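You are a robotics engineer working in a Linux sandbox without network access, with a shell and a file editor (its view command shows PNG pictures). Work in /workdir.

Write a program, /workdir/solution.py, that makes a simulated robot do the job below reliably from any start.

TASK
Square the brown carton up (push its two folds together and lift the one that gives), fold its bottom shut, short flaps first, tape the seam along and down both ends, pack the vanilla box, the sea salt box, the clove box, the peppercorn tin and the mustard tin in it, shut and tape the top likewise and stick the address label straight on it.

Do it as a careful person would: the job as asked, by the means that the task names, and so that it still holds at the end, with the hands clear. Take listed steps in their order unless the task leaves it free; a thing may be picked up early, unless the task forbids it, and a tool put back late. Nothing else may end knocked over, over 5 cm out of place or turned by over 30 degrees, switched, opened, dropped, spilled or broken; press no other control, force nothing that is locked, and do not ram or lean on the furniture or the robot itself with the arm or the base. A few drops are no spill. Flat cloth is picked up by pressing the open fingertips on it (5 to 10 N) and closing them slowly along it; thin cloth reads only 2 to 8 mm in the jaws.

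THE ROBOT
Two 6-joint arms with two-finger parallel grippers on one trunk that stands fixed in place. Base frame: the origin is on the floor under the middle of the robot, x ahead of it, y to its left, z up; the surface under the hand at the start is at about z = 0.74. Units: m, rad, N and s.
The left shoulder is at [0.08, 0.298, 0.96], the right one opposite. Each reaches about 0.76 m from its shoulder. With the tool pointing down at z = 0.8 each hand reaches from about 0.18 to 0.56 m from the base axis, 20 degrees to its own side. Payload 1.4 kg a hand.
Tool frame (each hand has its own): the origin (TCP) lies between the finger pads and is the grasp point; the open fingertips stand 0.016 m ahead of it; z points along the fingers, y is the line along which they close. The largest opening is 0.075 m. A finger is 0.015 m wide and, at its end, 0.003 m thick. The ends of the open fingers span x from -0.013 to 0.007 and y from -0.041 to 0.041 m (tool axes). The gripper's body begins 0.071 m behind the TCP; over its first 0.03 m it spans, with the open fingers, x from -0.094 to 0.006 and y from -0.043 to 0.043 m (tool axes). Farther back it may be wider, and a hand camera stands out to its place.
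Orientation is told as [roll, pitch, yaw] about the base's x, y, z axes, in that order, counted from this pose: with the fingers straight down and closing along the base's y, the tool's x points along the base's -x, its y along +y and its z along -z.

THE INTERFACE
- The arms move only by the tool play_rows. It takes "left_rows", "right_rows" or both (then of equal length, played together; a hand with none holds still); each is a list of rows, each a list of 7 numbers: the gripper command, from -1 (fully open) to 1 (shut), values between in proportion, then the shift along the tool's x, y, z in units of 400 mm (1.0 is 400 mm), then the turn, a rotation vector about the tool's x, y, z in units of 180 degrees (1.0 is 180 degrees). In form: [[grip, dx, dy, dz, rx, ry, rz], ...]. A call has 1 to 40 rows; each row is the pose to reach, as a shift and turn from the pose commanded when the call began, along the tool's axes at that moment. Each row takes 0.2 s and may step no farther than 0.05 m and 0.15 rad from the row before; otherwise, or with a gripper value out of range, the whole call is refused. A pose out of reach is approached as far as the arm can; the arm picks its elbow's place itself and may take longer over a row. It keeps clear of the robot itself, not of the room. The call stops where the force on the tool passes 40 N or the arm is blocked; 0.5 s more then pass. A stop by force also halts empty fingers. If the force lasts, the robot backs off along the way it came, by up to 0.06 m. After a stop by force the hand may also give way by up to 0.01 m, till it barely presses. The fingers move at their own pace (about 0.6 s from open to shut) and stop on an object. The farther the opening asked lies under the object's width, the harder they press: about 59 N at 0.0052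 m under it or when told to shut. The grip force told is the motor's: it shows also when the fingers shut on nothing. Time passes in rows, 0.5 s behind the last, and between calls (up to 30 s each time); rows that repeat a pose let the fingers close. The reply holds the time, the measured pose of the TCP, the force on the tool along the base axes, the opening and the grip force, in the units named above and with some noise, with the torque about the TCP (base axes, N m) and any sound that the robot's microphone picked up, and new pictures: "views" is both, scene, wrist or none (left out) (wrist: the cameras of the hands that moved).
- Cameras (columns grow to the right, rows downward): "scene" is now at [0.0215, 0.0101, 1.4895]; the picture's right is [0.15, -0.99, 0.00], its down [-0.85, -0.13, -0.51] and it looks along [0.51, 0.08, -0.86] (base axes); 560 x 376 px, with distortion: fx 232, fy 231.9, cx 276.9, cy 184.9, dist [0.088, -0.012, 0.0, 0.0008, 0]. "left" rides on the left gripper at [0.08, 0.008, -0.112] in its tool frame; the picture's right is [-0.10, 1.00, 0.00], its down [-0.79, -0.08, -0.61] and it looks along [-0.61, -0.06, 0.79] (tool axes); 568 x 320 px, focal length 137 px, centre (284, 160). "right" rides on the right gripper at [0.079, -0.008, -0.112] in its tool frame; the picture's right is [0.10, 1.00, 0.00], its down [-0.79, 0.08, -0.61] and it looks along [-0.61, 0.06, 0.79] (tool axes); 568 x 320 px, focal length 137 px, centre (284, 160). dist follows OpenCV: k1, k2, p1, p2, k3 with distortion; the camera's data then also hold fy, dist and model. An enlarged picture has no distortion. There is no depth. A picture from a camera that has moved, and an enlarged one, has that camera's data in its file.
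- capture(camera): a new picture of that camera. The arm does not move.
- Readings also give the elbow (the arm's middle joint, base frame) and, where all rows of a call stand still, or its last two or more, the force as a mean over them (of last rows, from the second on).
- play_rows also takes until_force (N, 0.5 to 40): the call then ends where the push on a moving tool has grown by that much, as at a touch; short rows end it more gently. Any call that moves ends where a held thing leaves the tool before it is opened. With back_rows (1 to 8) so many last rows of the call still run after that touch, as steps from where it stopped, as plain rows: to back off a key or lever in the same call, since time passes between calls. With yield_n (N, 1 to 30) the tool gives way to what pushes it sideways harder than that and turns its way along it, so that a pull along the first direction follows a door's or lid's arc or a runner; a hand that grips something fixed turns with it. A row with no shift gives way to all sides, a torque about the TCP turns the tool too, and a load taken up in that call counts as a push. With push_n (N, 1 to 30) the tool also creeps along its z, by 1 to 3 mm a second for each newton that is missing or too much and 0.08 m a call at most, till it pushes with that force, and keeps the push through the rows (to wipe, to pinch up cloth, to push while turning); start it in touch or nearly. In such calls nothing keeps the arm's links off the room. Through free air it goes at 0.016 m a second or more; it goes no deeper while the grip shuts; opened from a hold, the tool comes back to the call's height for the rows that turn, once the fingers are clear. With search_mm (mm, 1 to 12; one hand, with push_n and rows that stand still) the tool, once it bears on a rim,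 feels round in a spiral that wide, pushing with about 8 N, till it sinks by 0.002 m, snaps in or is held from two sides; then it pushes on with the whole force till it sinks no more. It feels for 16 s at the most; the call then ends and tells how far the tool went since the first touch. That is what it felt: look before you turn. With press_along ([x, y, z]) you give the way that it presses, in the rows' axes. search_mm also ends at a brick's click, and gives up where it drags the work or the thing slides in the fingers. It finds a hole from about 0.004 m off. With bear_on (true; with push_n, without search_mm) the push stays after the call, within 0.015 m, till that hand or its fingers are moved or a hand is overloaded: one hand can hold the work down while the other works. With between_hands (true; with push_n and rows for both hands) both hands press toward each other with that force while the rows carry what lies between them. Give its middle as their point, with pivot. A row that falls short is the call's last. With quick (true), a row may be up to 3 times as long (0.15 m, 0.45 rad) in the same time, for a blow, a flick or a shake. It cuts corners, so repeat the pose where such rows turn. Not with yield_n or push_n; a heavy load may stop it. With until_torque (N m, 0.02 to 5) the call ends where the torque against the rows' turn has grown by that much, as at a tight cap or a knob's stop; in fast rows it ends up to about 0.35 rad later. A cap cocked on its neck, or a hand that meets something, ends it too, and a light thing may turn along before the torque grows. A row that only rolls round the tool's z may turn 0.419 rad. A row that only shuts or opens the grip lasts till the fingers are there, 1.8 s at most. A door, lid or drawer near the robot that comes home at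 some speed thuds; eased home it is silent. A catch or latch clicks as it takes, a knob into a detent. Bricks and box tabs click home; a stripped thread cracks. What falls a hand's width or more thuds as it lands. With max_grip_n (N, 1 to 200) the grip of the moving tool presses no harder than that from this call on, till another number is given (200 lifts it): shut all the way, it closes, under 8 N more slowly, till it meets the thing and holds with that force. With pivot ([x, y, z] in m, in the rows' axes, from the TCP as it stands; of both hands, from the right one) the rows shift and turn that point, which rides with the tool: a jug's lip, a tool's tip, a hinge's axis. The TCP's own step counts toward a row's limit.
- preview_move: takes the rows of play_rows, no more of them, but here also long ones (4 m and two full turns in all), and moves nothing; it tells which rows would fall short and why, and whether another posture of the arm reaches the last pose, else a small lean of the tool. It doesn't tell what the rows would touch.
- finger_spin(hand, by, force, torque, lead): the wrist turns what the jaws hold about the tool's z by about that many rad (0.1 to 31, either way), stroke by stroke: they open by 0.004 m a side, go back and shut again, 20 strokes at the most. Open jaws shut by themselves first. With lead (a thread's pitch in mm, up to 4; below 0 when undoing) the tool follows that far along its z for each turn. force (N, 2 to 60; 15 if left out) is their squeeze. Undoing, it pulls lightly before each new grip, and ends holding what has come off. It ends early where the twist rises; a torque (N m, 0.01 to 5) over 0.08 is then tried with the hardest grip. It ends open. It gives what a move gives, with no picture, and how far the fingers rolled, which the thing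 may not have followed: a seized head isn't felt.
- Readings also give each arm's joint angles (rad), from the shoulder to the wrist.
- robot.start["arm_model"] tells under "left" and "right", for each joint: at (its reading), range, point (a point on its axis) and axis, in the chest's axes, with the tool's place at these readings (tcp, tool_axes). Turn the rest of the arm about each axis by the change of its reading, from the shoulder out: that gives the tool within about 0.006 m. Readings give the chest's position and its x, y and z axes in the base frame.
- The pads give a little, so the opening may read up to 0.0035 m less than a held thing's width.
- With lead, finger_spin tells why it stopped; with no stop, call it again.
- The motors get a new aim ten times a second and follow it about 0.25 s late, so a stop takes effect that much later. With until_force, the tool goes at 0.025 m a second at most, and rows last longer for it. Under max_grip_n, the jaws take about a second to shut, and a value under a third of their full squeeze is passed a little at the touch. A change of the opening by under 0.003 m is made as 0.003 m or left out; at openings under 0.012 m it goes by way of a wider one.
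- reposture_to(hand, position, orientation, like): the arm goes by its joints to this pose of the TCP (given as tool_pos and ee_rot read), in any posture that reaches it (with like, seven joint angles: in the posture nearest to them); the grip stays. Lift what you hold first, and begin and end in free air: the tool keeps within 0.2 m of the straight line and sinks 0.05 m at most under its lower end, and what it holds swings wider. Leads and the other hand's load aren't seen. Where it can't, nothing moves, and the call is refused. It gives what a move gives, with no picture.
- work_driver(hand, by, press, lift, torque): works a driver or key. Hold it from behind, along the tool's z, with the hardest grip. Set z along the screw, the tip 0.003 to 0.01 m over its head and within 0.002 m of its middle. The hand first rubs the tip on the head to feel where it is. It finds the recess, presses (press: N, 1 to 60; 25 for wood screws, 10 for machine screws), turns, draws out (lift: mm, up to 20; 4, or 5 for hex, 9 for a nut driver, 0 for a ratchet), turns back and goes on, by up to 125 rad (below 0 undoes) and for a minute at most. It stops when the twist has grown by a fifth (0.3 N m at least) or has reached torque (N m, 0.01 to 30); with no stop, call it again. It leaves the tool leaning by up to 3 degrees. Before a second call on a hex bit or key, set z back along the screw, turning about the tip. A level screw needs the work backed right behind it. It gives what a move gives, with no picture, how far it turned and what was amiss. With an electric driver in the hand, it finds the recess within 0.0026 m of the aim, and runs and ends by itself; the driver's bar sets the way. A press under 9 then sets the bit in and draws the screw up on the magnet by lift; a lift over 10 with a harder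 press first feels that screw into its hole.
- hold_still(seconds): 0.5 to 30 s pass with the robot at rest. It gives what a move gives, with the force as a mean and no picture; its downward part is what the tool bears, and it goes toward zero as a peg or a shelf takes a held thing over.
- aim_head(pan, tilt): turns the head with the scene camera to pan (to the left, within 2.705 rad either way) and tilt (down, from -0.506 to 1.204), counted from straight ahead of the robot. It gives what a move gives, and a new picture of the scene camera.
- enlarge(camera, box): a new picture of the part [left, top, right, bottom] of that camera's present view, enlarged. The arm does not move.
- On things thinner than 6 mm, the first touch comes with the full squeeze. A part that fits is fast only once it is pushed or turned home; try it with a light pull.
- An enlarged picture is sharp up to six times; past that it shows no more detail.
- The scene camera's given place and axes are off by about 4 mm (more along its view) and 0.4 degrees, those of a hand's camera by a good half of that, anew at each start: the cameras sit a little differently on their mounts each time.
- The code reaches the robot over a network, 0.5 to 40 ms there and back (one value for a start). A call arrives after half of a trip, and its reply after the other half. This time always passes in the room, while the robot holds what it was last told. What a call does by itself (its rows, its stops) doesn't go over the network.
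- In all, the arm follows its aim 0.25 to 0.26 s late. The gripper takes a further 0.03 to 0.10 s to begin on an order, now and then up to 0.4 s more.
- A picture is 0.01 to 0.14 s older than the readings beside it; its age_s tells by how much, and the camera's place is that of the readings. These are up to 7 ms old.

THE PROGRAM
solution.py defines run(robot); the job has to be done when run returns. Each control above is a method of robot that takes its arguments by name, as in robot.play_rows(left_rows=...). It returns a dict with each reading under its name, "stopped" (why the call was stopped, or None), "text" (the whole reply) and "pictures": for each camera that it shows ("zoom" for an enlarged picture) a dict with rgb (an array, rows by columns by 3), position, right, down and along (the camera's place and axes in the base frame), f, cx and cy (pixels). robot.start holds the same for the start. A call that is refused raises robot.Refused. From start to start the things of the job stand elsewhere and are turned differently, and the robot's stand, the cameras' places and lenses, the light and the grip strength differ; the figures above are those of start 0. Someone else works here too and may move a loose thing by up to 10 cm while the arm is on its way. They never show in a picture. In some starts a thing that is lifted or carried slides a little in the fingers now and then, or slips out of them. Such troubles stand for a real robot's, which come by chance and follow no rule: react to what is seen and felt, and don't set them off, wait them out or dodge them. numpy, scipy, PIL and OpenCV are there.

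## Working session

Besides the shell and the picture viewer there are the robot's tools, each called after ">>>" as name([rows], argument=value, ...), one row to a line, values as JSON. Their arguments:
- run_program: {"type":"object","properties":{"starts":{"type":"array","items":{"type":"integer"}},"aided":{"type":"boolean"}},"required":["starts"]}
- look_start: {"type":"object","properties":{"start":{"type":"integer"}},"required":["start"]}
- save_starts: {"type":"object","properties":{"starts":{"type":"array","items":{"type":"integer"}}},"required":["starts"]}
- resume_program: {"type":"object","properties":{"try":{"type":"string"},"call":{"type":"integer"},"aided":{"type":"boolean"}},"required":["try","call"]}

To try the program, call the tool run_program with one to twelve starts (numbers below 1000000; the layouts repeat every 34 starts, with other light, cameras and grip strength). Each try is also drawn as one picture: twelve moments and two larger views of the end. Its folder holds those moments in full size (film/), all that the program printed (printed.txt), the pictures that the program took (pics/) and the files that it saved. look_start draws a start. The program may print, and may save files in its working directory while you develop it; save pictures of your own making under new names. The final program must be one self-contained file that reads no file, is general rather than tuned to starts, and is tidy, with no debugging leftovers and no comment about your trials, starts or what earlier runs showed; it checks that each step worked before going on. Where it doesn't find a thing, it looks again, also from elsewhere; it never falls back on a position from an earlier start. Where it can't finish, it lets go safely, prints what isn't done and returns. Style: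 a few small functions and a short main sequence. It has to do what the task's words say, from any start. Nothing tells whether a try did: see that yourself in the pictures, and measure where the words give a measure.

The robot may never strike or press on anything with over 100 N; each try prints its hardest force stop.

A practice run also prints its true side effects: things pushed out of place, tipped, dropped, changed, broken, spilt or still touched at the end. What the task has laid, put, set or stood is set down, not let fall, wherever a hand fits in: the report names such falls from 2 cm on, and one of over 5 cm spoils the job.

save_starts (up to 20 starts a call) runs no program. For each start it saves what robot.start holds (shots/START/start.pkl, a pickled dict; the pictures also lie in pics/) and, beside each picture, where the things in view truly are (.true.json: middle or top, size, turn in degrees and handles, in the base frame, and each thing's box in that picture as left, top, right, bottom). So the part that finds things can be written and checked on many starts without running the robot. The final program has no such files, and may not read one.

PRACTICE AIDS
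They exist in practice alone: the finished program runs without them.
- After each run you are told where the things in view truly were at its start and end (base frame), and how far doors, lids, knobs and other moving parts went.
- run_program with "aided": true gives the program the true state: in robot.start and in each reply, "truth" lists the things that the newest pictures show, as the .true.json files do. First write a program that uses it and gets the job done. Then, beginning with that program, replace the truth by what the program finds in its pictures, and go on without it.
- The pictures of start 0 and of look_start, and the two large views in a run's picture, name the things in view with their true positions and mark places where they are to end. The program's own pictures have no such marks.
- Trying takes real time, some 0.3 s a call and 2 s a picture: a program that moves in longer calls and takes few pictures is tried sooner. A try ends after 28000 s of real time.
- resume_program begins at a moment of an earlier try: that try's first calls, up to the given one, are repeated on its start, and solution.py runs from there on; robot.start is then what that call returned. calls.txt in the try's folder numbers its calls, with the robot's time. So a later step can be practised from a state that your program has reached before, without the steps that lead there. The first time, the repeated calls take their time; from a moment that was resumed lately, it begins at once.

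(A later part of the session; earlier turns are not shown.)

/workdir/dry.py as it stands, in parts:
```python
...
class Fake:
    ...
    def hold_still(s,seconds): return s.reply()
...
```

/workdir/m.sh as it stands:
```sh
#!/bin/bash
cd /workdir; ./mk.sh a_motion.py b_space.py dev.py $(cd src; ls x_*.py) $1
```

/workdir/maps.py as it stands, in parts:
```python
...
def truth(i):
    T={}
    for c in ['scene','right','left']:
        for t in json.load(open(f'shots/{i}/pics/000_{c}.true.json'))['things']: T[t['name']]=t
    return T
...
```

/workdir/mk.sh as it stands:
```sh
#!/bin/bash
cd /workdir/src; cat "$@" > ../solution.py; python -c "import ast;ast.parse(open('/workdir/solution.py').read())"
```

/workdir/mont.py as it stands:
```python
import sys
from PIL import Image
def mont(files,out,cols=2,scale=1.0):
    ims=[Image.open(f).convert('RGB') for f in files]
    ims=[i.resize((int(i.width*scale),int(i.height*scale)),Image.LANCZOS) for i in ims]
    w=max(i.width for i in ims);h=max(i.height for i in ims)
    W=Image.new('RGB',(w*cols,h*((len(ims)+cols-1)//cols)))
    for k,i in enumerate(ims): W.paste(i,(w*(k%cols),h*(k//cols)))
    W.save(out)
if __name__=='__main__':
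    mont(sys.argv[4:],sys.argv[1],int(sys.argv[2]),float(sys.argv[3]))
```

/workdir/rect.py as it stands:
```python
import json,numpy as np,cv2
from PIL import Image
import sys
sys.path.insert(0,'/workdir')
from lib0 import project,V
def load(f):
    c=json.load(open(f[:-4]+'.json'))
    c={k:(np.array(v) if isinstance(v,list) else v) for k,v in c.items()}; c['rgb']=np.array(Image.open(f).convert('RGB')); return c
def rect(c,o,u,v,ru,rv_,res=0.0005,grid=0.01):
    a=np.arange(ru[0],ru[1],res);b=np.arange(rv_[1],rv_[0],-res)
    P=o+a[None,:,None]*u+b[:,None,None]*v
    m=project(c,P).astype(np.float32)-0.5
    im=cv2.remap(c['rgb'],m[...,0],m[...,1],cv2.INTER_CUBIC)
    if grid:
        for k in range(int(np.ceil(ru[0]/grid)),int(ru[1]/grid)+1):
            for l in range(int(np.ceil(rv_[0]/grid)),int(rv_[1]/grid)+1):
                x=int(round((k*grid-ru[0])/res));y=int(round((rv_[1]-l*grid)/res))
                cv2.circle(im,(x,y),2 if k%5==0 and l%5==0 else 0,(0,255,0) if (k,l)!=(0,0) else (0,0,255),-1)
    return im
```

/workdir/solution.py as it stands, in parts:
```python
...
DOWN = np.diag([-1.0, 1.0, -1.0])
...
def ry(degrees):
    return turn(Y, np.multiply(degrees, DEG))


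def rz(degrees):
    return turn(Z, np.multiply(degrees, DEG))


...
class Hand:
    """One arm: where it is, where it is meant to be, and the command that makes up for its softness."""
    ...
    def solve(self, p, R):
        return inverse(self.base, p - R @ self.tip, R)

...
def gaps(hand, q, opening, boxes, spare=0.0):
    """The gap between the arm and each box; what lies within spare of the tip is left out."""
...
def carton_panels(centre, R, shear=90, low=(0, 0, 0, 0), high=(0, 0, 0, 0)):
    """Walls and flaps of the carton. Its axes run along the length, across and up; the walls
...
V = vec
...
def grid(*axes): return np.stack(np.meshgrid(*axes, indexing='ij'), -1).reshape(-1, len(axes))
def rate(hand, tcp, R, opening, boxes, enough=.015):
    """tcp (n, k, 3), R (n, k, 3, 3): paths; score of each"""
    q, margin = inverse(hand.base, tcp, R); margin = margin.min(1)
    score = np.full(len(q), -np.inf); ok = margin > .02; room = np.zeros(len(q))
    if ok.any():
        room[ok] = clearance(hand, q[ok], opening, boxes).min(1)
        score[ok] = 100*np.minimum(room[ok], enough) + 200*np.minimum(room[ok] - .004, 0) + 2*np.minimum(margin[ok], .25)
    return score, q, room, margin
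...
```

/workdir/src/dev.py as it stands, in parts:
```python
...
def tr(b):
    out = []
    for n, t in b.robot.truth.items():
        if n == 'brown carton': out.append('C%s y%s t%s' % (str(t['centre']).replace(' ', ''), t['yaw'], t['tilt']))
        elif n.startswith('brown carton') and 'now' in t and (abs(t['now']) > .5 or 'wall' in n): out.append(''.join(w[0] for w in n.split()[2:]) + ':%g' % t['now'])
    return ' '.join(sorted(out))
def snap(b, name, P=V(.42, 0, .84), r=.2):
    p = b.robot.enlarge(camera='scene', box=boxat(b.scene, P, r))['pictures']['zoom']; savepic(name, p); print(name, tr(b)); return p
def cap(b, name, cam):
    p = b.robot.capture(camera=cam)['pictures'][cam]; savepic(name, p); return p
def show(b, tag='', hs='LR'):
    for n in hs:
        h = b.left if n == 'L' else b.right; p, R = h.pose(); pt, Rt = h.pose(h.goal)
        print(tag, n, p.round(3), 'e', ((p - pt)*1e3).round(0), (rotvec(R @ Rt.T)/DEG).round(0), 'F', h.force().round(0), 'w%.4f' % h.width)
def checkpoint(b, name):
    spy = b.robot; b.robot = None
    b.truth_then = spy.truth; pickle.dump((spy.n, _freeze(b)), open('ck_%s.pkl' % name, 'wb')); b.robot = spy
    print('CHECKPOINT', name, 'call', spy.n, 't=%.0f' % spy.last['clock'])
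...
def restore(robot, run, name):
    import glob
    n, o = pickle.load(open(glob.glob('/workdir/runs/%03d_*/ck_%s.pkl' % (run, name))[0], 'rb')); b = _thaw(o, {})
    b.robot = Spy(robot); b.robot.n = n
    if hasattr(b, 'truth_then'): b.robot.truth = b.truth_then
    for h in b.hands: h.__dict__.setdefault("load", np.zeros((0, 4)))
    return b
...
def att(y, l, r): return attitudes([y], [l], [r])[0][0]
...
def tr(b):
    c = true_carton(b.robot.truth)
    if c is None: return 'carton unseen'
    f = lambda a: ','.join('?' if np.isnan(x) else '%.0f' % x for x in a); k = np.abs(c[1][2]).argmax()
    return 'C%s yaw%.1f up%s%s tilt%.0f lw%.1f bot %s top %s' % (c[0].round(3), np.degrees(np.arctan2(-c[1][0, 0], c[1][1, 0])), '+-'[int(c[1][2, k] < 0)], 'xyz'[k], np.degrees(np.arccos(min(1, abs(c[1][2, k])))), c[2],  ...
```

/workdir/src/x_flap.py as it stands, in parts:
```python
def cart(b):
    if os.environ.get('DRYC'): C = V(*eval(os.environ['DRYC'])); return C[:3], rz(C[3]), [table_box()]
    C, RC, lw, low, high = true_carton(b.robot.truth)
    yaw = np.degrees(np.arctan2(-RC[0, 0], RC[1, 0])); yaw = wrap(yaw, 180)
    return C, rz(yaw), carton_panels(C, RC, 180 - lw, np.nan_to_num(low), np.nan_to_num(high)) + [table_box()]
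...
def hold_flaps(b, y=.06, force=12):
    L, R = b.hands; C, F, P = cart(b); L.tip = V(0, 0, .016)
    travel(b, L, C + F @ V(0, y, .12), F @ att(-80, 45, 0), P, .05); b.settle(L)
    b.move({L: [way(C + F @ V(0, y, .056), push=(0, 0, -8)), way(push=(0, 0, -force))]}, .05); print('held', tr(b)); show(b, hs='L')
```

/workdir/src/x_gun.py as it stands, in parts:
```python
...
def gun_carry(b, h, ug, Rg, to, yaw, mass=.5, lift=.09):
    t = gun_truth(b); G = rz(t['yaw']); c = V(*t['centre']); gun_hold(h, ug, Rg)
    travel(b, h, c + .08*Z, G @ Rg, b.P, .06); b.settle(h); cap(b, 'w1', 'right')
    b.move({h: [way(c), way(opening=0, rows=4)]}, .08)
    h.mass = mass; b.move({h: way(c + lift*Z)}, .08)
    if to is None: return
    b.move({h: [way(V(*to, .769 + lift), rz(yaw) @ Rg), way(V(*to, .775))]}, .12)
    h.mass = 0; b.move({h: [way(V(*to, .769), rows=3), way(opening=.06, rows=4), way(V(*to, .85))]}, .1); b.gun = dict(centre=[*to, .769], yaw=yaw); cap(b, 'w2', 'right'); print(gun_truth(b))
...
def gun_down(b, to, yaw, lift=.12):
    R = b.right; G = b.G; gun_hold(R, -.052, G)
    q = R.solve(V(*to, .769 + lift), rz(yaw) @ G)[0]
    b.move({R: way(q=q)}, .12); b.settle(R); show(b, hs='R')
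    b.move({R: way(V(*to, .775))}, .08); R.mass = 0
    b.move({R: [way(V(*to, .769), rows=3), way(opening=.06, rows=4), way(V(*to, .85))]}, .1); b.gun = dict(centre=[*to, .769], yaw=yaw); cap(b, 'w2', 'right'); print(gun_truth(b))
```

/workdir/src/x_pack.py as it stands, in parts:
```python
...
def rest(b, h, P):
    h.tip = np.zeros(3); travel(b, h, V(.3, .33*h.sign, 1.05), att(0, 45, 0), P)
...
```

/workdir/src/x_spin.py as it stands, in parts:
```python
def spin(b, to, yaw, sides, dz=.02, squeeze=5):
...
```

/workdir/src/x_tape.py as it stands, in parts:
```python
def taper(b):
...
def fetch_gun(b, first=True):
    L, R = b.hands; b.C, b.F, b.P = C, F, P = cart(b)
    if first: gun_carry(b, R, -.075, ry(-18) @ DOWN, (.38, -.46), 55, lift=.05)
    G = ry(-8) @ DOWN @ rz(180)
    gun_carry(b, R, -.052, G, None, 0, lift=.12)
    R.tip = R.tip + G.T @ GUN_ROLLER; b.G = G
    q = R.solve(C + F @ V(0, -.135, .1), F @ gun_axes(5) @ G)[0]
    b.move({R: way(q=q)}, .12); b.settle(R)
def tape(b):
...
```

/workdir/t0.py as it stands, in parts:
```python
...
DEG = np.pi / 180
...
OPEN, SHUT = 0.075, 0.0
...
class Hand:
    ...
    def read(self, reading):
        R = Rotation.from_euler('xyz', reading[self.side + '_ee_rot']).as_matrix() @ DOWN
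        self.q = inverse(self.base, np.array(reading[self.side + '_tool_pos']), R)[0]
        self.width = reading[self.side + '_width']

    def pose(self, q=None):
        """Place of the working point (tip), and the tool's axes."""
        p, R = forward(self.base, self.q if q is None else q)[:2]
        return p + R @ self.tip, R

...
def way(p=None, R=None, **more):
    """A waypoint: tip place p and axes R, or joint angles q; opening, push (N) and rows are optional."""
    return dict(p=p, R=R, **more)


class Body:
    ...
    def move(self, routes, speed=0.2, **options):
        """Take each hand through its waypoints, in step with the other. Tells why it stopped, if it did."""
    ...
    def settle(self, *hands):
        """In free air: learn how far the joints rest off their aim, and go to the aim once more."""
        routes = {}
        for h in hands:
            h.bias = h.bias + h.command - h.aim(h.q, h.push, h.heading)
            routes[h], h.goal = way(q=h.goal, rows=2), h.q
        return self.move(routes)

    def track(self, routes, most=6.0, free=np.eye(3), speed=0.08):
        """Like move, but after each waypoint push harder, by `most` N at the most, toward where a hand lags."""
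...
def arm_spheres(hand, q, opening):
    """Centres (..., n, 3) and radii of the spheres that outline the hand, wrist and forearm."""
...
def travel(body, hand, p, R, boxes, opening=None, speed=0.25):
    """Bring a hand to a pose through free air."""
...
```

View /workdir/runs/044_start30/m.png

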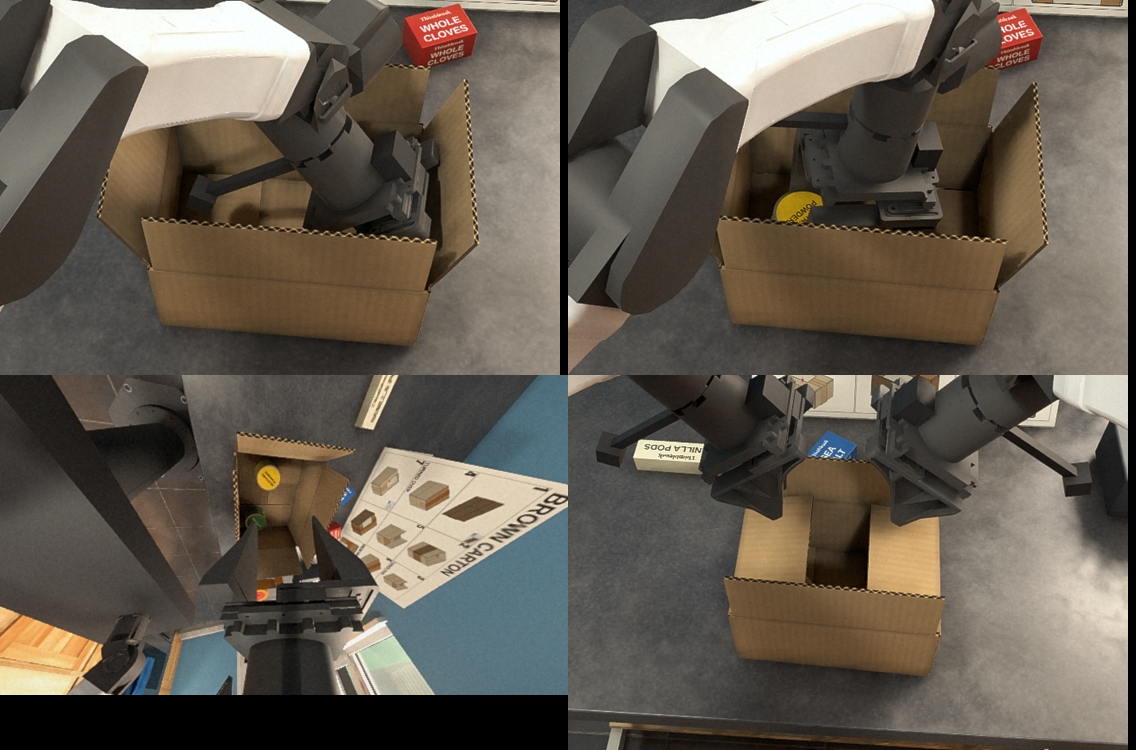

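```bash
cd /workdir && cat > t.py <<'EOF'
import runpy,pickle,numpy as np
globals().update(runpy.run_path('solution.py'))
st=pickle.load(open('shots/30/start.pkl','rb')); L=Hand('left',st)
for (cx,cy,psi,sp) in ((.42,.025,0,-35),(.38,.05,0,-35),(.38,.05,-20,-35),(.38,.05,-20,0)):
    C=V(cx,cy,.7925);F=rz(psi);P=carton_panels(C,F@rz(90),90,(90,)*4,(0,sp,0,sp)); print(cx,cy,psi,sp)
    Rs,g=None,grid((-90,90),np.arange(-40,51,5),np.arange(-20,21,5))
    R=F@ry(g[:,2])@rz(g[:,0])@ry(-g[:,1])@DOWN
    for x in (-.033,-.02,0,.033):
        out=[]
        for y in np.arange(-.075,.076,.015):
            p=C+F@V(x,y,0); p[2]=.78
            path=np.stack([np.tile(p+dz*Z,(len(R),1)) for dz in (0,.03,.06)],1)
            s,q,room,m=rate(L,path,R[:,None],.058,P,.03); i=s.argmax()
            out.append('%3.0f(%s%3d,%3d)'%(room[i]*1e3,'+-'[int(g[i,0]<0)],g[i,1],g[i,2]))
        print('%6.3f'%x,*out)
EOF
python t.py
```

```text
0.42 0.025 0 -35
-0.033   6(- 40, 20)   6(- 40, 20)   6(- 30, 20)   6(- 15, 15)   6(- 10, 15)   5(- 10, 15)   5(-  5, 15)   4(-  0, 15)   4(- -5, 15)   3(--10, 15)   1(--15, 15)
-0.020  10(- 40, 10)  11(- 35, 10)  11(- 25, 10)  11(- 15, 10)  13(- 10, 10)  13(-  5, 10)  13(-  0, 10)  12(- -5, 10)   7(- -5,  5)   6(--10,  5)   6(--15,  5)
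 0.000  10(- 40,  5)  16(- 35,  0)  16(- 20,  0)  16(- 15,  0)  19(- 10,  0)  20(-  5,  0)  20(-  0,  0)  18(--10,  0)  15(--10,  0)  14(--15,  0)  13(--20,  0)
 0.033   6(- 40,-20)   6(- 40,-20)   6(- 30,-20)   6(- 10,-15)   6(-  5,-15)   6(-  0,-15)   6(-  0,-15)   6(-  0,-15)   5(--10,-20)   4(--15,-20)   4(--15,-20)
0.38 0.05 0 -35
-0.033   6(- 40, 20)   6(- 40, 20)   6(- 30, 20)   6(- 10, 15)   6(-  5, 15)   6(-  0, 15)   6(-  0, 15)   5(- -5, 15)   4(- -5, 15)   4(--15, 20)   3(--20, 20)
-0.020  10(- 40, 10)  11(- 35, 10)  11(- 25, 10)  11(- 15, 10)  13(- 10, 10)  13(-  5, 10)  13(-  0, 10)  12(- -5, 10)  10(--10, 10)   9(--15, 10)   8(--20, 10)
 0.000  10(- 40,  5)  16(- 35,  0)  16(- 20,  0)  16(- 15,  0)  19(- 10,  0)  20(-  5,  0)  20(-  0,  0)  18(--10,  0)  15(--10,  0)  14(--15,  0)  13(--20,  0)
 0.033   6(- 40,-20)   6(- 40,-20)   6(- 30,-20)   6(- 10,-15)   6(-  5,-15)   6(-  0,-15)   6(-  0,-15)   6(-  0,-15)   5(--10,-20)   4(--15,-20)   4(--15,-20)
0.38 0.05 -20 -35
-0.033   6(- 40, 20)   6(- 40, 20)   6(- 30, 20)   6(- 10, 15)   6(+  0, 15)   6(+  0, 15)   6(-  0, 15)   6(+ 10, 15)   5(+ 20, 15)   4(--15, 20)   3(+ 35, 15)
-0.020  10(- 40, 10)  11(- 35, 10)  11(- 25, 10)  12(+ -5, 10)  13(+  0, 10)  13(+  5, 10)  13(-  0, 10)  12(- -5, 10)  10(+ 20, 10)  11(+ 30, 10)   8(--20, 10)
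 0.000  13(+-20,  0)  16(- 35,  0)  16(- 20,  0)  18(+-10,  0)  20(+  0,  0)  20(-  5,  0)  20(-  0,  0)  18(--10,  0)  16(+ 20,  0)  16(+ 30,  0)  13(--20,  0)
 0.033   6(- 40,-20)   6(- 40,-20)   6(- 30,-20)   6(- 10,-15)   6(+  0,-15)   6(+  0,-15)   6(-  0,-15)   6(-  0,-15)   5(--10,-20)   4(--15,-20)   4(--15,-20)
0.38 0.05 -20 0
-0.033   6(- 40, 20)   6(- 40, 20)   6(- 30, 20)   5(+-15, 20)   5(+-10, 20)   6(+  0, 15)   4(+ 10, 15)   4(+ 15, 15)   4(+ 25, 15)   3(+ 35, 15)   2(+ 40, 15)
-0.020   9(- 45, 10)  11(- 35, 10)   7(- 25, 15)   9(+-15, 10)  11(+-10, 10)   7(+  0,  5)  11(--10, 10)   9(--15, 10)   7(+ 25, 10)  11(+ 35, 10)   9(+ 45, 10)
 0.000   9(- 45, -5)  14(- 40,  0)   7(- 25,  5)   9(+-15, -5)  12(+-10,  0)   7(-  0, 10)  12(--10,  5)   9(--15,  5)   7(+ 25,  5)  14(+ 40,  5)   9(+ 45,  5)
 0.033   6(- 40,-20)   6(- 40,-20)   6(- 30,-20)   5(+-15,-20)   5(+-10,-20)   6(+  0,-15)   5(--10,-20)   5(--15,-20)   6(+ 25,-20)   6(+ 35,-20)   6(+ 40,-20)
```

```bash
cd /workdir && cat > t.py <<'EOF'
import runpy,pickle,numpy as np
globals().update(runpy.run_path('solution.py'))
st=pickle.load(open('shots/30/start.pkl','rb')); L=Hand('left',st)
rs=np.arange(.3,.66,.03); print('     ',*['%4.2f'%r for r in rs])
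for z in (.765,.8,.83,.86,.9,.95,1.0):
    out=[]
    for r in rs:
        t=np.arange(-30,80.); q,m=L.solve(V(.06+r,.3,z),ry(-t)@DOWN@rz(90)); ok=t[m>.04]
        out.append('%4d'%ok.min() if len(ok) else '   -')
    print('%5.3f'%z,*out)
EOF
python t.py
```

```text
      0.30 0.33 0.36 0.39 0.42 0.45 0.48 0.51 0.54 0.57 0.60 0.63 0.66
0.765  -30  -30  -30  -27  -22  -17  -11   -4    3   10   17   25   33
0.800  -30  -30  -30  -25  -20  -15  -10   -3    4   11   18   26   33
0.830  -30  -30  -26  -22  -17  -13   -8   -2    5   12   20   27   34
0.860  -30  -27  -23  -19  -14  -10   -5    0    7   14   21   28   36
0.900  -24  -21  -17  -14  -10   -6   -1    4   10   17   24   31   38
0.950  -15  -12   -9   -6   -3    0    4    9   15   22   28   35   42
1.000   -4   -3   -1    1    4    7   11   15   21   27   33   40   46
```

```bash
cd /workdir && cat > src/x_top.py <<'EOF'
def armgap(b, ql=None, qr=None):
    L, R = b.hands; (a, ra), (c, rc) = arm_spheres(L, L.q if ql is None else ql, L.opening), arm_spheres(R, R.q if qr is None else qr, R.opening)
    return (np.linalg.norm(a[:, None] - c[None], axis=-1) - ra[:, None] - rc[None]).min()
def top_flaps(b, hold=30, yl=.08):
    L, R = b.hands; C, F, P = cart(b); L.tip = V(.004, 0, .016); R.tip = V(0, 0, .016)
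    def at(h, th, off=None, y=0):
        r = np.interp(th, [0, 30, 90], [.062, .064, .056])
        if off is None: off = np.interp(th, [0, 45, 90], [.008, .004, .002]) if h is L else .003
        return C + F @ V(h.sign*(.075 - r*np.sin(th*DEG) + off*np.cos(th*DEG)), yl if h is L else 0, .0505 + r*np.cos(th*DEG) + off*np.sin(th*DEG))
    A = lambda h, t: F @ att(0, np.interp(t, [10, 55], [48, 60]), 0) if h is R else att(-88, 56, 0)
    def arc(h, a, c): return [way(at(h, t), A(h, t), push=min(t/4, 5)*(F @ V(-h.sign*np.cos(t*DEG), 0, -np.sin(t*DEG)*min(1, t/60)))) for t in np.arange(a, c + 1, 8.5)]
    plug = lambda z, **k: way(C + F @ V(-.04, 0, .05 + z), F @ att(0, 14, 0), **k)
    w = plug(.06); travel(b, R, w['p'], w['R'], P, OPEN); travel(b, L, at(L, 0, .035), A(L, 0), P, 0); b.settle(L, R); cap(b, 'wplug', 'right')
    b.move({R: [plug(.012), plug(-.012, push=(0, 0, -4))]}, .05); show(b, hs='R'); snap(b, 'plug', C + .05*Z, .15)
    b.track({L: arc(L, 5, 48)}); print('gap %.3f' % armgap(b)); snap(b, 'far', C + .05*Z, .15)
    b.move({R: [plug(.012, push=(0, 0, 0)), plug(.1)]}, .08); print(tr(b))
    b.track({L: arc(L, 56, 90)}); print(tr(b))
    R.tip = V(.004, 0, .016)
    b.move({R: [way(C + F @ V(-.11, 0, .16), A(R, 0)), way(at(R, 0, .025))]}, .12); b.settle(R)
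    b.track({R: arc(R, 5, 90)})
    b.move({h: way(push=(0, 0, -6.5)) for h in b.hands}); print('gap %.3f' % armgap(b))
    snap(b, 'long', C)
    b.robot.hold_still(seconds=hold)
    b.move({h: [way(at(h, t), push=(0, 0, 0)) for t in (80, 65, 50)] + [way(C + F @ V(.06*h.sign, 0, .14))] for h in b.hands}, .1); print('  out', tr(b))
EOF
cat > src/e13.py <<'EOF'
def run(robot):
    b = restore(robot, 44, 'short'); L, R = b.hands
    spin(b, (.45, 0), 48, False, dz=.03)
    spin(b, (.465, 0), 65, True, dz=.03)
    checkpoint(b, 'spun')
    top_flaps(b)
    b.move({R: way((.33, -.3, 1.08), att(0, 50, 0))})
    hold_flaps(b)
    checkpoint(b, 'held')
EOF
./m.sh e13.py && DRY=1 DRYC="(.426,.023,.7925,-2.7)" W=.05 python dry.py 30 2>&1 | grep -v '^$'| tail -40
```

```text
spun 
spun 
CHECKPOINT spun call 209 t=23
plug 
gap 0.022
far 
gap 0.065
long 
  out 
held 
CHECKPOINT held call 249 t=64
DRY OK t=64
```

```bash
cd /workdir && cat > t.py <<'EOF'
import runpy,pickle,numpy as np
globals().update(runpy.run_path('solution.py'))
st=pickle.load(open('shots/30/start.pkl','rb')); L=Hand('left',st);R=Hand('right',st)
class B: hands=(L,R)
L.tip = V(.004, 0, .016); R.tip = V(0, 0, .016);L.opening=0
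C=V(.465,0,.7925);F=rz(65);P=carton_panels(C,F@rz(90),90,(90,)*4,(0,90,50,90))
for px,pl in ((-.04,14),(-.045,20),(-.04,28)):
  qr,m=R.solve(C+F@V(px,0,.038),F@att(0,pl,0)); print(px,pl,m.round(2),(gaps(R,qr,OPEN,P)[[2,8]]*1e3).round())
  for yl in (.08,.09):
    out=[]
    for yaw in (-88,-75,-60):
      for lean in (56,68):
        th=50;r=.061;ql,m=L.solve(C + F @ V((.075 - r*np.sin(th*DEG) + .004*np.cos(th*DEG)), yl, .0505 + r*np.cos(th*DEG) + .004*np.sin(th*DEG)),att(yaw,lean,0))
        out.append('%d/%d: %.0f (%.1f)'%(yaw,lean,armgap(B,ql,qr)*1e3,m))
    print('  ',yl,*out)
EOF
python t.py
```

```text
-0.04 14 0.64 [52. -2.]
   0.08 -88/56: 22 (0.6) -88/68: 25 (0.4) -75/56: 22 (0.8) -75/68: 26 (0.6) -60/56: 23 (0.7) -60/68: 26 (0.5)
   0.09 -88/56: 29 (0.6) -88/68: 32 (0.4) -75/56: 30 (0.8) -75/68: 32 (0.6) -60/56: 30 (0.7) -60/68: 32 (0.5)
-0.045 20 0.82 [70. -2.]
   0.08 -88/56: 34 (0.6) -88/68: 37 (0.4) -75/56: 34 (0.8) -75/68: 37 (0.6) -60/56: 34 (0.7) -60/68: 37 (0.5)
   0.09 -88/56: 40 (0.6) -88/68: 43 (0.4) -75/56: 40 (0.8) -75/68: 43 (0.6) -60/56: 40 (0.7) -60/68: 43 (0.5)
-0.04 28 1.02 [83. -3.]
   0.08 -88/56: 43 (0.6) -88/68: 47 (0.4) -75/56: 43 (0.8) -75/68: 46 (0.6) -60/56: 42 (0.7) -60/68: 46 (0.5)
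   0.09 -88/56: 48 (0.6) -88/68: 51 (0.4) -75/56: 48 (0.8) -75/68: 51 (0.6) -60/56: 48 (0.7) -60/68: 51 (0.5)
```

```bash
cd /workdir && python - <<'EOF'
s=open('src/x_top.py').read()
s=s.replace("yl=.08","yl=.088").replace("plug = lambda z, **k: way(C + F @ V(-.04, 0, .05 + z), F @ att(0, 14, 0), **k)","plug = lambda z, x=-.04, **k: way(C + F @ V(x, 0, .05 + z), F @ att(0, 25, 0), **k)")
s=s.replace("w = plug(.06)","w = plug(.06, -.02)").replace("[plug(.012), plug(-.012","[plug(.022, -.02), plug(.018), plug(-.012").replace("plug(.1)]","plug(.04, -.035), plug(.1, -.035)]").replace("att(-88, 56, 0)","att(-85, 62, 0)")
open('src/x_top.py','w').write(s)
EOF
./m.sh e13.py && DRY=1 DRYC="(.426,.023,.7925,-2.7)" W=.05 python dry.py 30 2>&1 | grep -v '^$'| tail -40
```

```text
spun 
spun 
CHECKPOINT spun call 209 t=23
plug 
gap 0.050
far 
gap 0.072
long 
  out 
held 
CHECKPOINT held call 249 t=64
DRY OK t=64
```

>>> resume_program(try="044_start30", call=195, aided=true)

```text
start 30: the program ran to its end; ended at 677 s after 54 calls; force stops 0; side effects: pc carton back top is still touched; pc carton front top is still touched; picture: runs/045_start30/film.png
truly, at the start (base frame, m): brown carton middle [0.441, -0.007, 0.742], turned -90.0 degrees; vanilla box middle [0.63, 0.241, 0.753], turned 88.0 degrees; brown carton inside top [0.396, -0.007, 0.818], turned -90.0 degrees; sea salt box middle [0.624, 0.038, 0.76], turned -25.0 degrees; clove box middle [0.67, -0.112, 0.758], turned -67.0 degrees; peppercorn tin middle [0.475, 0.169, 0.76], turned 166.0 degrees; mustard tin middle [0.38, 0.342, 0.76], turned 124.0 degrees; address label middle [0.6, -0.375, 0.815], turned -90.0 degrees; brown carton back bottom flap middle [0.352, -0.157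, 0.751], turned to 0.0 degrees (shut 90.0, open 0.0); brown carton back wall middle [0.441, -0.157, 0.751], turned to 178.0 degrees (shut 90.0, open 0.0); brown carton back top flap middle [0.529, -0.157, 0.751], turned to 0.0 degrees (shut 90.0, open 0.0); brown carton front bottom flap middle [0.352, -0.007, 0.742], turned to 0.0 degrees (shut 90.0, open 0.0); brown carton left bottom flap middle [0.356, 0.023, 0.748], turned to 0.0 degrees (shut 90.0, open 0.0); brown carton left wall middle [0.441, 0.023, 0.748], turned to 2.0 degrees (shut 90.0, open 0.0); brown carton left top flap middle [0.526, 0.023, 0.748], turned to 0.0 degrees (shut 90.0, open 0.0); label feeder middle [0.626, -0.375, 0.777], turned -90.0 degrees
truly, at the end (base frame, m): brown carton middle [0.495, 0.073, 0.792], turned -22.0 degrees; vanilla box middle [0.63, 0.241, 0.753], turned 88.0 degrees; brown carton inside top [0.467, 0.001, 0.748], turned -22.0 degrees; sea salt box middle [0.626, 0.043, 0.76], turned -31.0 degrees; clove box middle [0.67, -0.112, 0.758], turned -67.0 degrees; peppercorn tin middle [0.516, -0.053, 0.767], turned -160.0 degrees; mustard tin middle [0.417, 0.01, 0.767], turned -152.0 degrees; address label middle [0.6, -0.375, 0.815], turned -90.0 degrees; brown carton left top flap middle [0.406, 0.027, 0.839], turned to 90.0 degrees (shut 90.0, open 0.0); brown carton left wall middle [0.37, 0.039, 0.792], turned to 87.9 degrees (shut 90.0, open 0.0); brown carton front top flap middle [0.481, 0.037, 0.844], turned to 89.2 degrees (shut 90.0, open 0.0); brown carton back top flap middle [0.458, -0.037, 0.843], turned to 90.3 degrees (shut 90.0, open 0.0); brown carton back wall middle [0.444, -0.072, 0.792], turned to 92.1 degrees (shut 90.0, open 0.0); brown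 carton front bottom flap middle [0.481, 0.037, 0.742], turned to 90.0 degrees (shut 90.0, open 0.0); brown carton right top flap middle [0.533, -0.026, 0.839], turned to 90.0 degrees (shut 90.0, open 0.0); brown carton right bottom flap middle [0.533, -0.026, 0.745], turned to 89.7 degrees (shut 90.0, open 0.0)
truly, parts that move: brown carton back bottom flap turns from 90 (shut) to 0 (open) degrees: 0 at the start, 0 to 90 on the way, 90 at the end; brown carton back wall turns from 90 (shut) to 0 (open) degrees: 178 at the start, 92.1 to 178 on the way, 92.1 at the end; brown carton back top flap turns from 90 (shut) to 0 (open) degrees: 0 at the start, -4.9 to 90.3 on the way, 90.3 at the end; brown carton front bottom flap turns from 90 (shut) to 0 (open) degrees: 0 at the start, 0 to 90.1 on the way, 90 at the end; brown carton left bottom flap turns from 90 (shut) to 0 (open) degrees: 0 at the start, 0 to 89.8 on the way, 89.7 at the end; brown carton left wall turns from 90 (shut) to 0 (open) degrees: 2 at the start, 2 to 87.9 on the way, 87.9 at the end; brown carton left top flap turns from 90 (shut) to 0 (open) degrees: 0 at the start, -21.5 to 132.1 on the way, 90 at the end; brown carton right top flap turns from 90 (shut) to 0 (open) degrees: -18 at the start, -18.1 to 132.1 on the way, 90 at the end
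C[0.427 0.024 0.792] yaw-2.4 up+z tilt0 
C[ 0.446 -0.002  0.792] yaw42.8 up+z til
spun C[ 0.446 -0.002  0.792] yaw43.2 up+z tilt0 lw87.9 bot ?,90,?,90 top 1,80,?,80
C[ 0.446 -0.003  0.792] yaw43.2 up+z til
C[0.462 0.001 0.792] yaw61.2 up+z tilt0 
spun C[0.462 0.001 0.792] yaw61.3 up+z tilt0 lw87.9 bot 90,90,?,? top 2,80,0,80
CHECKPOINT spun call 209 t=603
 R [ 0.446 -0.034  0.839] e [ 3. -0.  9.] [ 1. -1.  0.] F [ 1.  1. -8.] w0.0749
plug C[ 0.461 -0.     0.794] yaw61.4 up+z tilt1 lw87.9 bot ?,?,90,? top 1,97,-4,96
gap 0.055
far C[ 0.462 -0.001  0.793] yaw61.6 up+z tilt1 lw87.9 bot ?,?,90,? top 44,96,-5,96
C[ 0.458 -0.008  0.792] yaw61.2 up+z tilt0 lw87.9 bot 90,90,?,? top 41,88,-1,84
C[ 0.456 -0.016  0.792] yaw64.7 up+z tilt0 lw87.9 bot 90,90,?,? top 89,90,-1,90
gap 0.043
long C[0.467 0.001 0.792] yaw68.5 up+z tilt0 lw87.9 bot ?,90,?,? top 90,90,90,90
  out C[0.467 0.001 0.792] yaw68.5 up+z tilt0 lw87.9 bot 90,?,?,? top 53,89,53,89
held C[0.467 0.001 0.792] yaw68.5 up+z tilt0 lw87.9 bot 90,90,?,? top 89,90,90,90
 L [0.405 0.034 0.848] e [-6. 11. -1.] [1. 2. 1.] F [  6.  -3. -18.] w0.0493
CHECKPOINT held call 249 t=677
```

```bash
cd /workdir; cat > src/e14.py <<'EOF'
def run(robot):
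    b = restore(robot, 45, 'held'); L, R = b.hands
    b.gun = dict(centre=[.382, -.463, .769], yaw=55)
    fetch_gun(b, False)
    checkpoint(b, 'gun')
    tape(b)
    at, go = taper(b); go('z', at(-.135, .046, 5), v=.1)
    gun_down(b, (.38, -.46), 55)
    b.move({L: [way(push=(0, 0, 0)), way(L.pose()[0] + .06*Z)]}, .08)
    gun_carry(b, R, -.075, ry(-18) @ DOWN, (.494, -.498), 5, lift=.05)
    for h in b.hands: rest(b, h, cart(b)[2])
    snap(b, 'a0', V(.46, 0, .82), .13)
    checkpoint(b, 'taped')
EOF
./m.sh e14.py && DRY=1 W=.022 python dry.py 30 2>&1 | grep -v '^$'| tail -40
```

```text
CHECKPOINT gun call 257 t=21
b0 [-32.  29. -54.] d-21 F [ 2.  1. -1.]
b1 [-30.  27.  -6.] d-21 F [ 2.  1. -0.]
b2 [-32. -58. -35.] d-9 F [ 1.  1. -1.]
b3 [-36.  15. -32.] d-8 F [ 1.  1. -1.]
CHECKPOINT half call 266 t=42
b4 [-67. 129. -56.] d19 F [-0.  0.  0.]
b5 [-13. 123. -16.] d57 F [-3. -0.  1.]
CHECKPOINT over call 269 t=48
b6 [-58.  53.  10.] d65 F [-5.  1.  1.]
b7 [-61.  52. -31.] d65 F [-4.  1.  1.]
c45 [-47.  46. -22.] d55 F [-3.  0.  1.]
c38 [-38.  39. -17.] d49 F [-2.  0.  0.]
c30 [-26.  31. -11.] d41 F [-1.  0.  0.]
c22 [-13.  23.  -6.] d35 F [-0.  0. -1.]
e [ -8. -99.  77.] d9 F [ 1.  0. -0.]
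d 
CHECKPOINT cut call 280 t=62
z [  -9. -130.   43.] d3 F [ 1.  1. -1.]
{'centre': [0.38, -0.46, 0.769], 'yaw': 55, 'seen': False}
{'centre': [0.494, -0.498, 0.769], 'yaw': 5, 'seen': False}
a0 
CHECKPOINT taped call 300 t=103
DRY OK t=103
```

>>> resume_program(try="045_start30", call=249, aided=true)

```text
start 30: the program ran to its end; ended at 783 s after 48 calls; force stops 0; side effects: none; picture: runs/046_start30/film.png
truly, at the start (base frame, m): brown carton middle [0.441, -0.007, 0.742], turned -90.0 degrees; vanilla box middle [0.63, 0.241, 0.753], turned 88.0 degrees; brown carton inside top [0.396, -0.007, 0.818], turned -90.0 degrees; sea salt box middle [0.624, 0.038, 0.76], turned -25.0 degrees; clove box middle [0.67, -0.112, 0.758], turned -67.0 degrees; peppercorn tin middle [0.475, 0.169, 0.76], turned 166.0 degrees; mustard tin middle [0.38, 0.342, 0.76], turned 124.0 degrees; address label middle [0.6, -0.375, 0.815], turned -90.0 degrees; brown carton back bottom flap middle [0.352, -0.157, 0.751], turned to 0.0 degrees (shut 90.0, open 0.0); brown carton back wall middle [0.441, -0.157, 0.751], turned to 178.0 degrees (shut 90.0, open 0.0); brown carton back top flap middle [0.529, -0.157, 0.751], turned to 0.0 degrees (shut 90.0, open 0.0); brown carton front bottom flap middle [0.352, -0.007, 0.742], turned to 0.0 degrees (shut 90.0, open 0.0); brown carton left bottom flap middle [0.356, 0.023, 0.748], turned to 0.0 degrees (shut 90.0, open 0.0); brown carton left wall middle [0.441, 0.023, 0.748], turned to 2.0 degrees (shut 90.0, open 0.0); brown carton left top flap middle [0.526, 0.023, 0.748], turned to 0.0 degrees (shut 90.0, open 0.0); label feeder middle [0.626, -0.375, 0.777], turned -90.0 degrees
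truly, at the end (base frame, m): brown carton middle [0.496, 0.072, 0.792], turned -22.0 degrees; vanilla box middle [0.63, 0.241, 0.753], turned 88.0 degrees; sea salt box middle [0.626, 0.043, 0.76], turned -31.0 degrees; clove box middle [0.67, -0.112, 0.758], turned -67.0 degrees; peppercorn tin middle [0.517, -0.053, 0.767], turned -160.0 degrees; address label middle [0.6, -0.375, 0.815], turned -90.0 degrees; red tape gun middle [0.483, -0.492, 0.769], turned 4.0 degrees; brown carton left top flap middle [0.407, 0.026, 0.839], turned to 90.0 degrees (shut 90.0, open 0.0); brown carton back wall middle [0.444, -0.073, 0.792], turned to 92.2 degrees (shut 90.0, open 0.0); brown carton back top flap middle [0.458, -0.037, 0.843], turned to 90.0 degrees (shut 90.0, open 0.0); brown carton left wall middle [0.37, 0.039, 0.792], turned to 87.8 degrees (shut 90.0, open 0.0); brown carton front top flap middle [0.482, 0.037, 0.843], turned to 90.3 degrees (shut 90.0, open 0.0); label feeder middle [0.626, -0.375, 0.777], turned -90.0 degrees; brown carton right top flap middle [0.533, -0.027, 0.839], turned to 90.0 degrees (shut 90.0, open 0.0); brown carton left bottom flap middle [0.407, 0.026, 0.745], turned to 89.7 degrees (shut 90.0, open 0.0)
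truly, parts that move: brown carton back bottom flap turns from 90 (shut) to 0 (open) degrees: 0 at the start, 0 to 0 on the way, 0 at the end; brown carton back wall turns from 90 (shut) to 0 (open) degrees: 178 at the start, 92.1 to 178 on the way, 92.2 at the end; brown carton back top flap turns from 90 (shut) to 0 (open) degrees: 0 at the start, -4.9 to 90.3 on the way, 90 at the end; brown carton front bottom flap turns from 90 (shut) to 0 (open) degrees: 0 at the start, 0 to 90 on the way, 90 at the end; brown carton left bottom flap turns from 90 (shut) to 0 (open) degrees: 0 at the start, 0 to 89.7 on the way, 89.7 at the end; brown carton left wall turns from 90 (shut) to 0 (open) degrees: 2 at the start, 2 to 87.9 on the way, 87.8 at the end; brown carton left top flap turns from 90 (shut) to 0 (open) degrees: 0 at the start, 0 to 98.1 on the way, 90 at the end; brown carton right top flap turns from 90 (shut) to 0 (open) degrees: 79.8 at the start, 79.7 to 97.7 on the way, 90 at the end
CHECKPOINT gun call 257 t=699
SOUND 258 ['heard: rip']
b0 [  -3. -118.  -58.] d2 F [-8.  2.  1.]
SOUND 259 ['heard: snap, rip']
b1 [  -4. -118.  -15.] d2 F [-8.  2.  2.]
SOUND 260 ['heard: rip']
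b2 [ -0. -96.  10.] d-0 F [ 0.  1. -8.]
SOUND 261 ['heard: rip, rip']
b3 [ -1. -28.  12.] d1 F [-0.  1. -8.]
C[0.467 0.001 0.792] yaw68.5 up+z tilt0 lw87.9 bot 90,90,?,? top 90,90,90,90
 L [0.464 0.06  0.851] e [ 6. -1.  2.] [ 0. -1.  0.] F [ -0.  -1. -15.] w0.0196
CHECKPOINT half call 266 t=721
SOUND 267 ['heard: rip, rip, rip']
b4 [-2. 95. 16.] d26 F [-0.  0. -7.]
C[0.467 0.001 0.792] yaw68.6 up+z tilt0 lw87.8 bot 90,90,?,? top 90,90,90,90
b5 [ -4. 133. -12.] d55 F [-2. -1.  2.]
C[0.467 0.001 0.792] yaw68.5 up+z tilt0 lw87.8 bot 90,90,?,? top 90,90,90,90
CHECKPOINT over call 269 t=727
SOUND 270 ['heard: rip']
b6 [ -6. 114.  -9.] d56 F [ 8. -2. -1.]
C[0.467 0.001 0.792] yaw68.4 up+z tilt0 lw87.8 bot 90,90,?,? top 90,90,90,90
SOUND 272 ['heard: rip']
b7 [ -3. 114. -44.] d56 F [ 9. -2. -2.]
C[0.467 0.001 0.792] yaw68.4 up+z tilt0 lw87.8 bot 90,90,?,? top 90,90,90,90
SOUND 274 ['heard: snap, rip, snap, rip']
c45 [ -2. 113. -44.] d47 F [ 6. -3. -1.]
SOUND 276 ['heard: snap']
e [  -4. -105.   80.] d11 F [-1. -2.  1.]
d C[0.467 0.001 0.792] yaw68.3 up+z tilt0 lw87.8 bot 90,90,?,? top 90,90,90,90
CHECKPOINT cut call 277 t=738
z [  -5. -138.   46.] d5 F [-0. -0.  0.]
 R [ 0.38  -0.458  0.888] e [-0.  2. -1.] [ 0.  0. -0.] F [-1. -1.  1.] w0.0217
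{'centre': [0.383, -0.46, 0.769], 'yaw': 54.0, 'tilt': 0, 'seen': True}
{'centre': [0.483, -0.492, 0.769], 'yaw': 4.0, 'tilt': 0, 'seen': True}
a0 C[0.467 0.001 0.792] yaw68.3 up+z tilt0 lw87.8 bot ?,90,?,? top 90,90,90,90
CHECKPOINT taped call 297 t=783
```

```bash
cd /workdir/runs/046_start30 && python ../../mont.py m.png 2 1 b3.png b7.png d.png a0.png; grep -h heard ../041_start30/replies.txt | sed 's/\(#[0-9]*\).*\(heard[^|]*\).*/\1 \2/' | tr '\n' ';'
```

```text
#98 heard: rip;#99 heard: rip;#100 heard: rip, rip;#106 heard: rip, rip, rip;#109 heard: rip;#111 heard: rip;#114 heard: snap;
```

View /workdir/runs/046_start30/m.png

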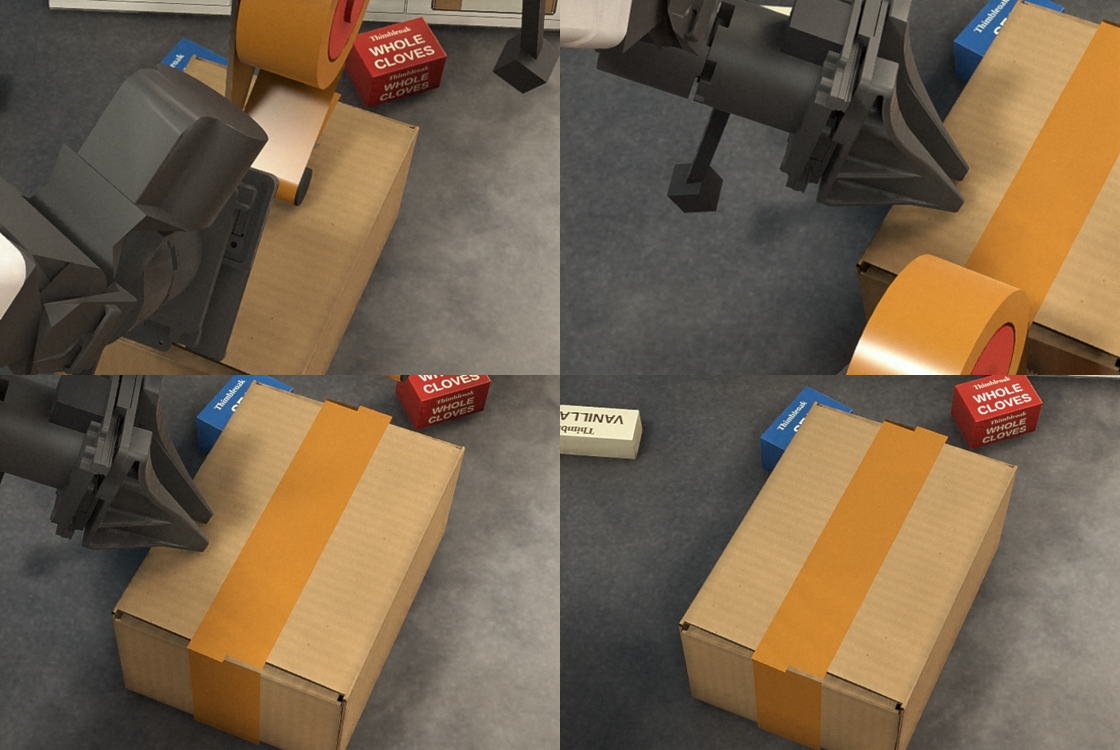

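View /workdir/runs/046_start30/film.png

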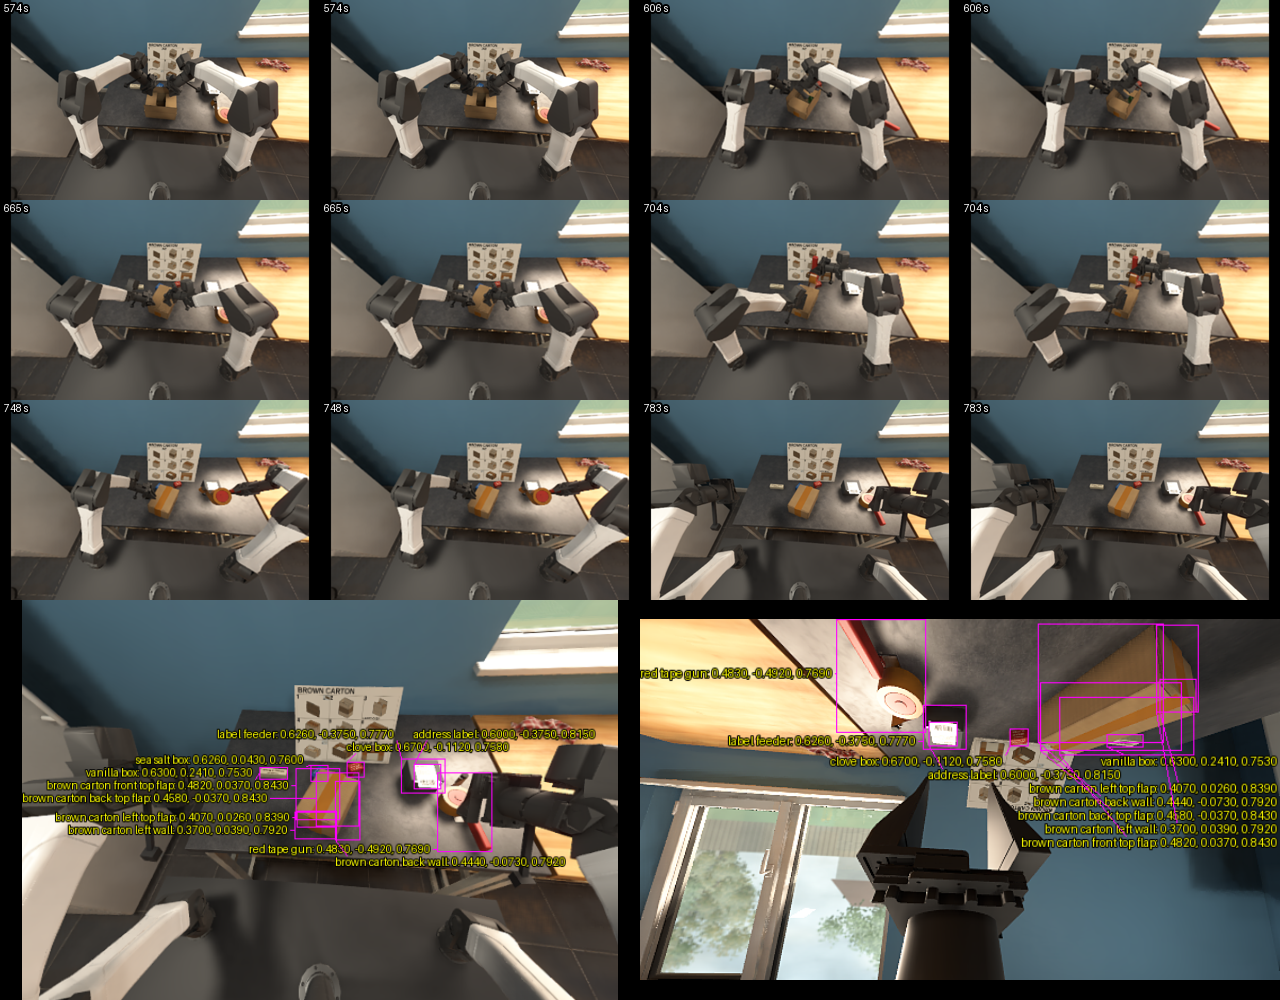

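```bash
cd /workdir && python - <<'EOF'
from maps import truth
T=truth(30)
for n in ('address label','label feeder','brown carton inside'): print(T.get(n))
print(truth(5).get('address label'),truth(5).get('label feeder'))
EOF
```

```text
{'name': 'address label', 'centre': [0.6, -0.375, 0.815], 'size': [0.076, 0.114, 0.0], 'yaw': -90.0, 'tilt': 0, 'foot_top_z': [0.814, 0.816], 'box': [27, 213, 80, 231]}
{'name': 'label feeder', 'centre': [0.626, -0.375, 0.777], 'size': [0.12, 0.118, 0.075], 'yaw': -90.0, 'tilt': 0, 'foot_top_z': [0.74, 0.815], 'box': [32, 200, 110, 234]}
{'name': 'brown carton inside', 'top': [0.396, -0.007, 0.818], 'size': [0.198, 0.138], 'yaw': -90.0}
{'name': 'address label', 'centre': [0.516, -0.251, 0.815], 'size': [0.076, 0.114, 0.0], 'yaw': -86.0, 'tilt': 0, 'foot_top_z': [0.814, 0.816], 'box': [0, 219, 38, 236]} {'name': 'label feeder', 'centre': [0.542, -0.249, 0.777], 'size': [0.12, 0.118, 0.075], 'yaw': -86.0, 'tilt': 0, 'foot_top_z': [0.74, 0.815], 'box': [0, 197, 78, 239]}
```

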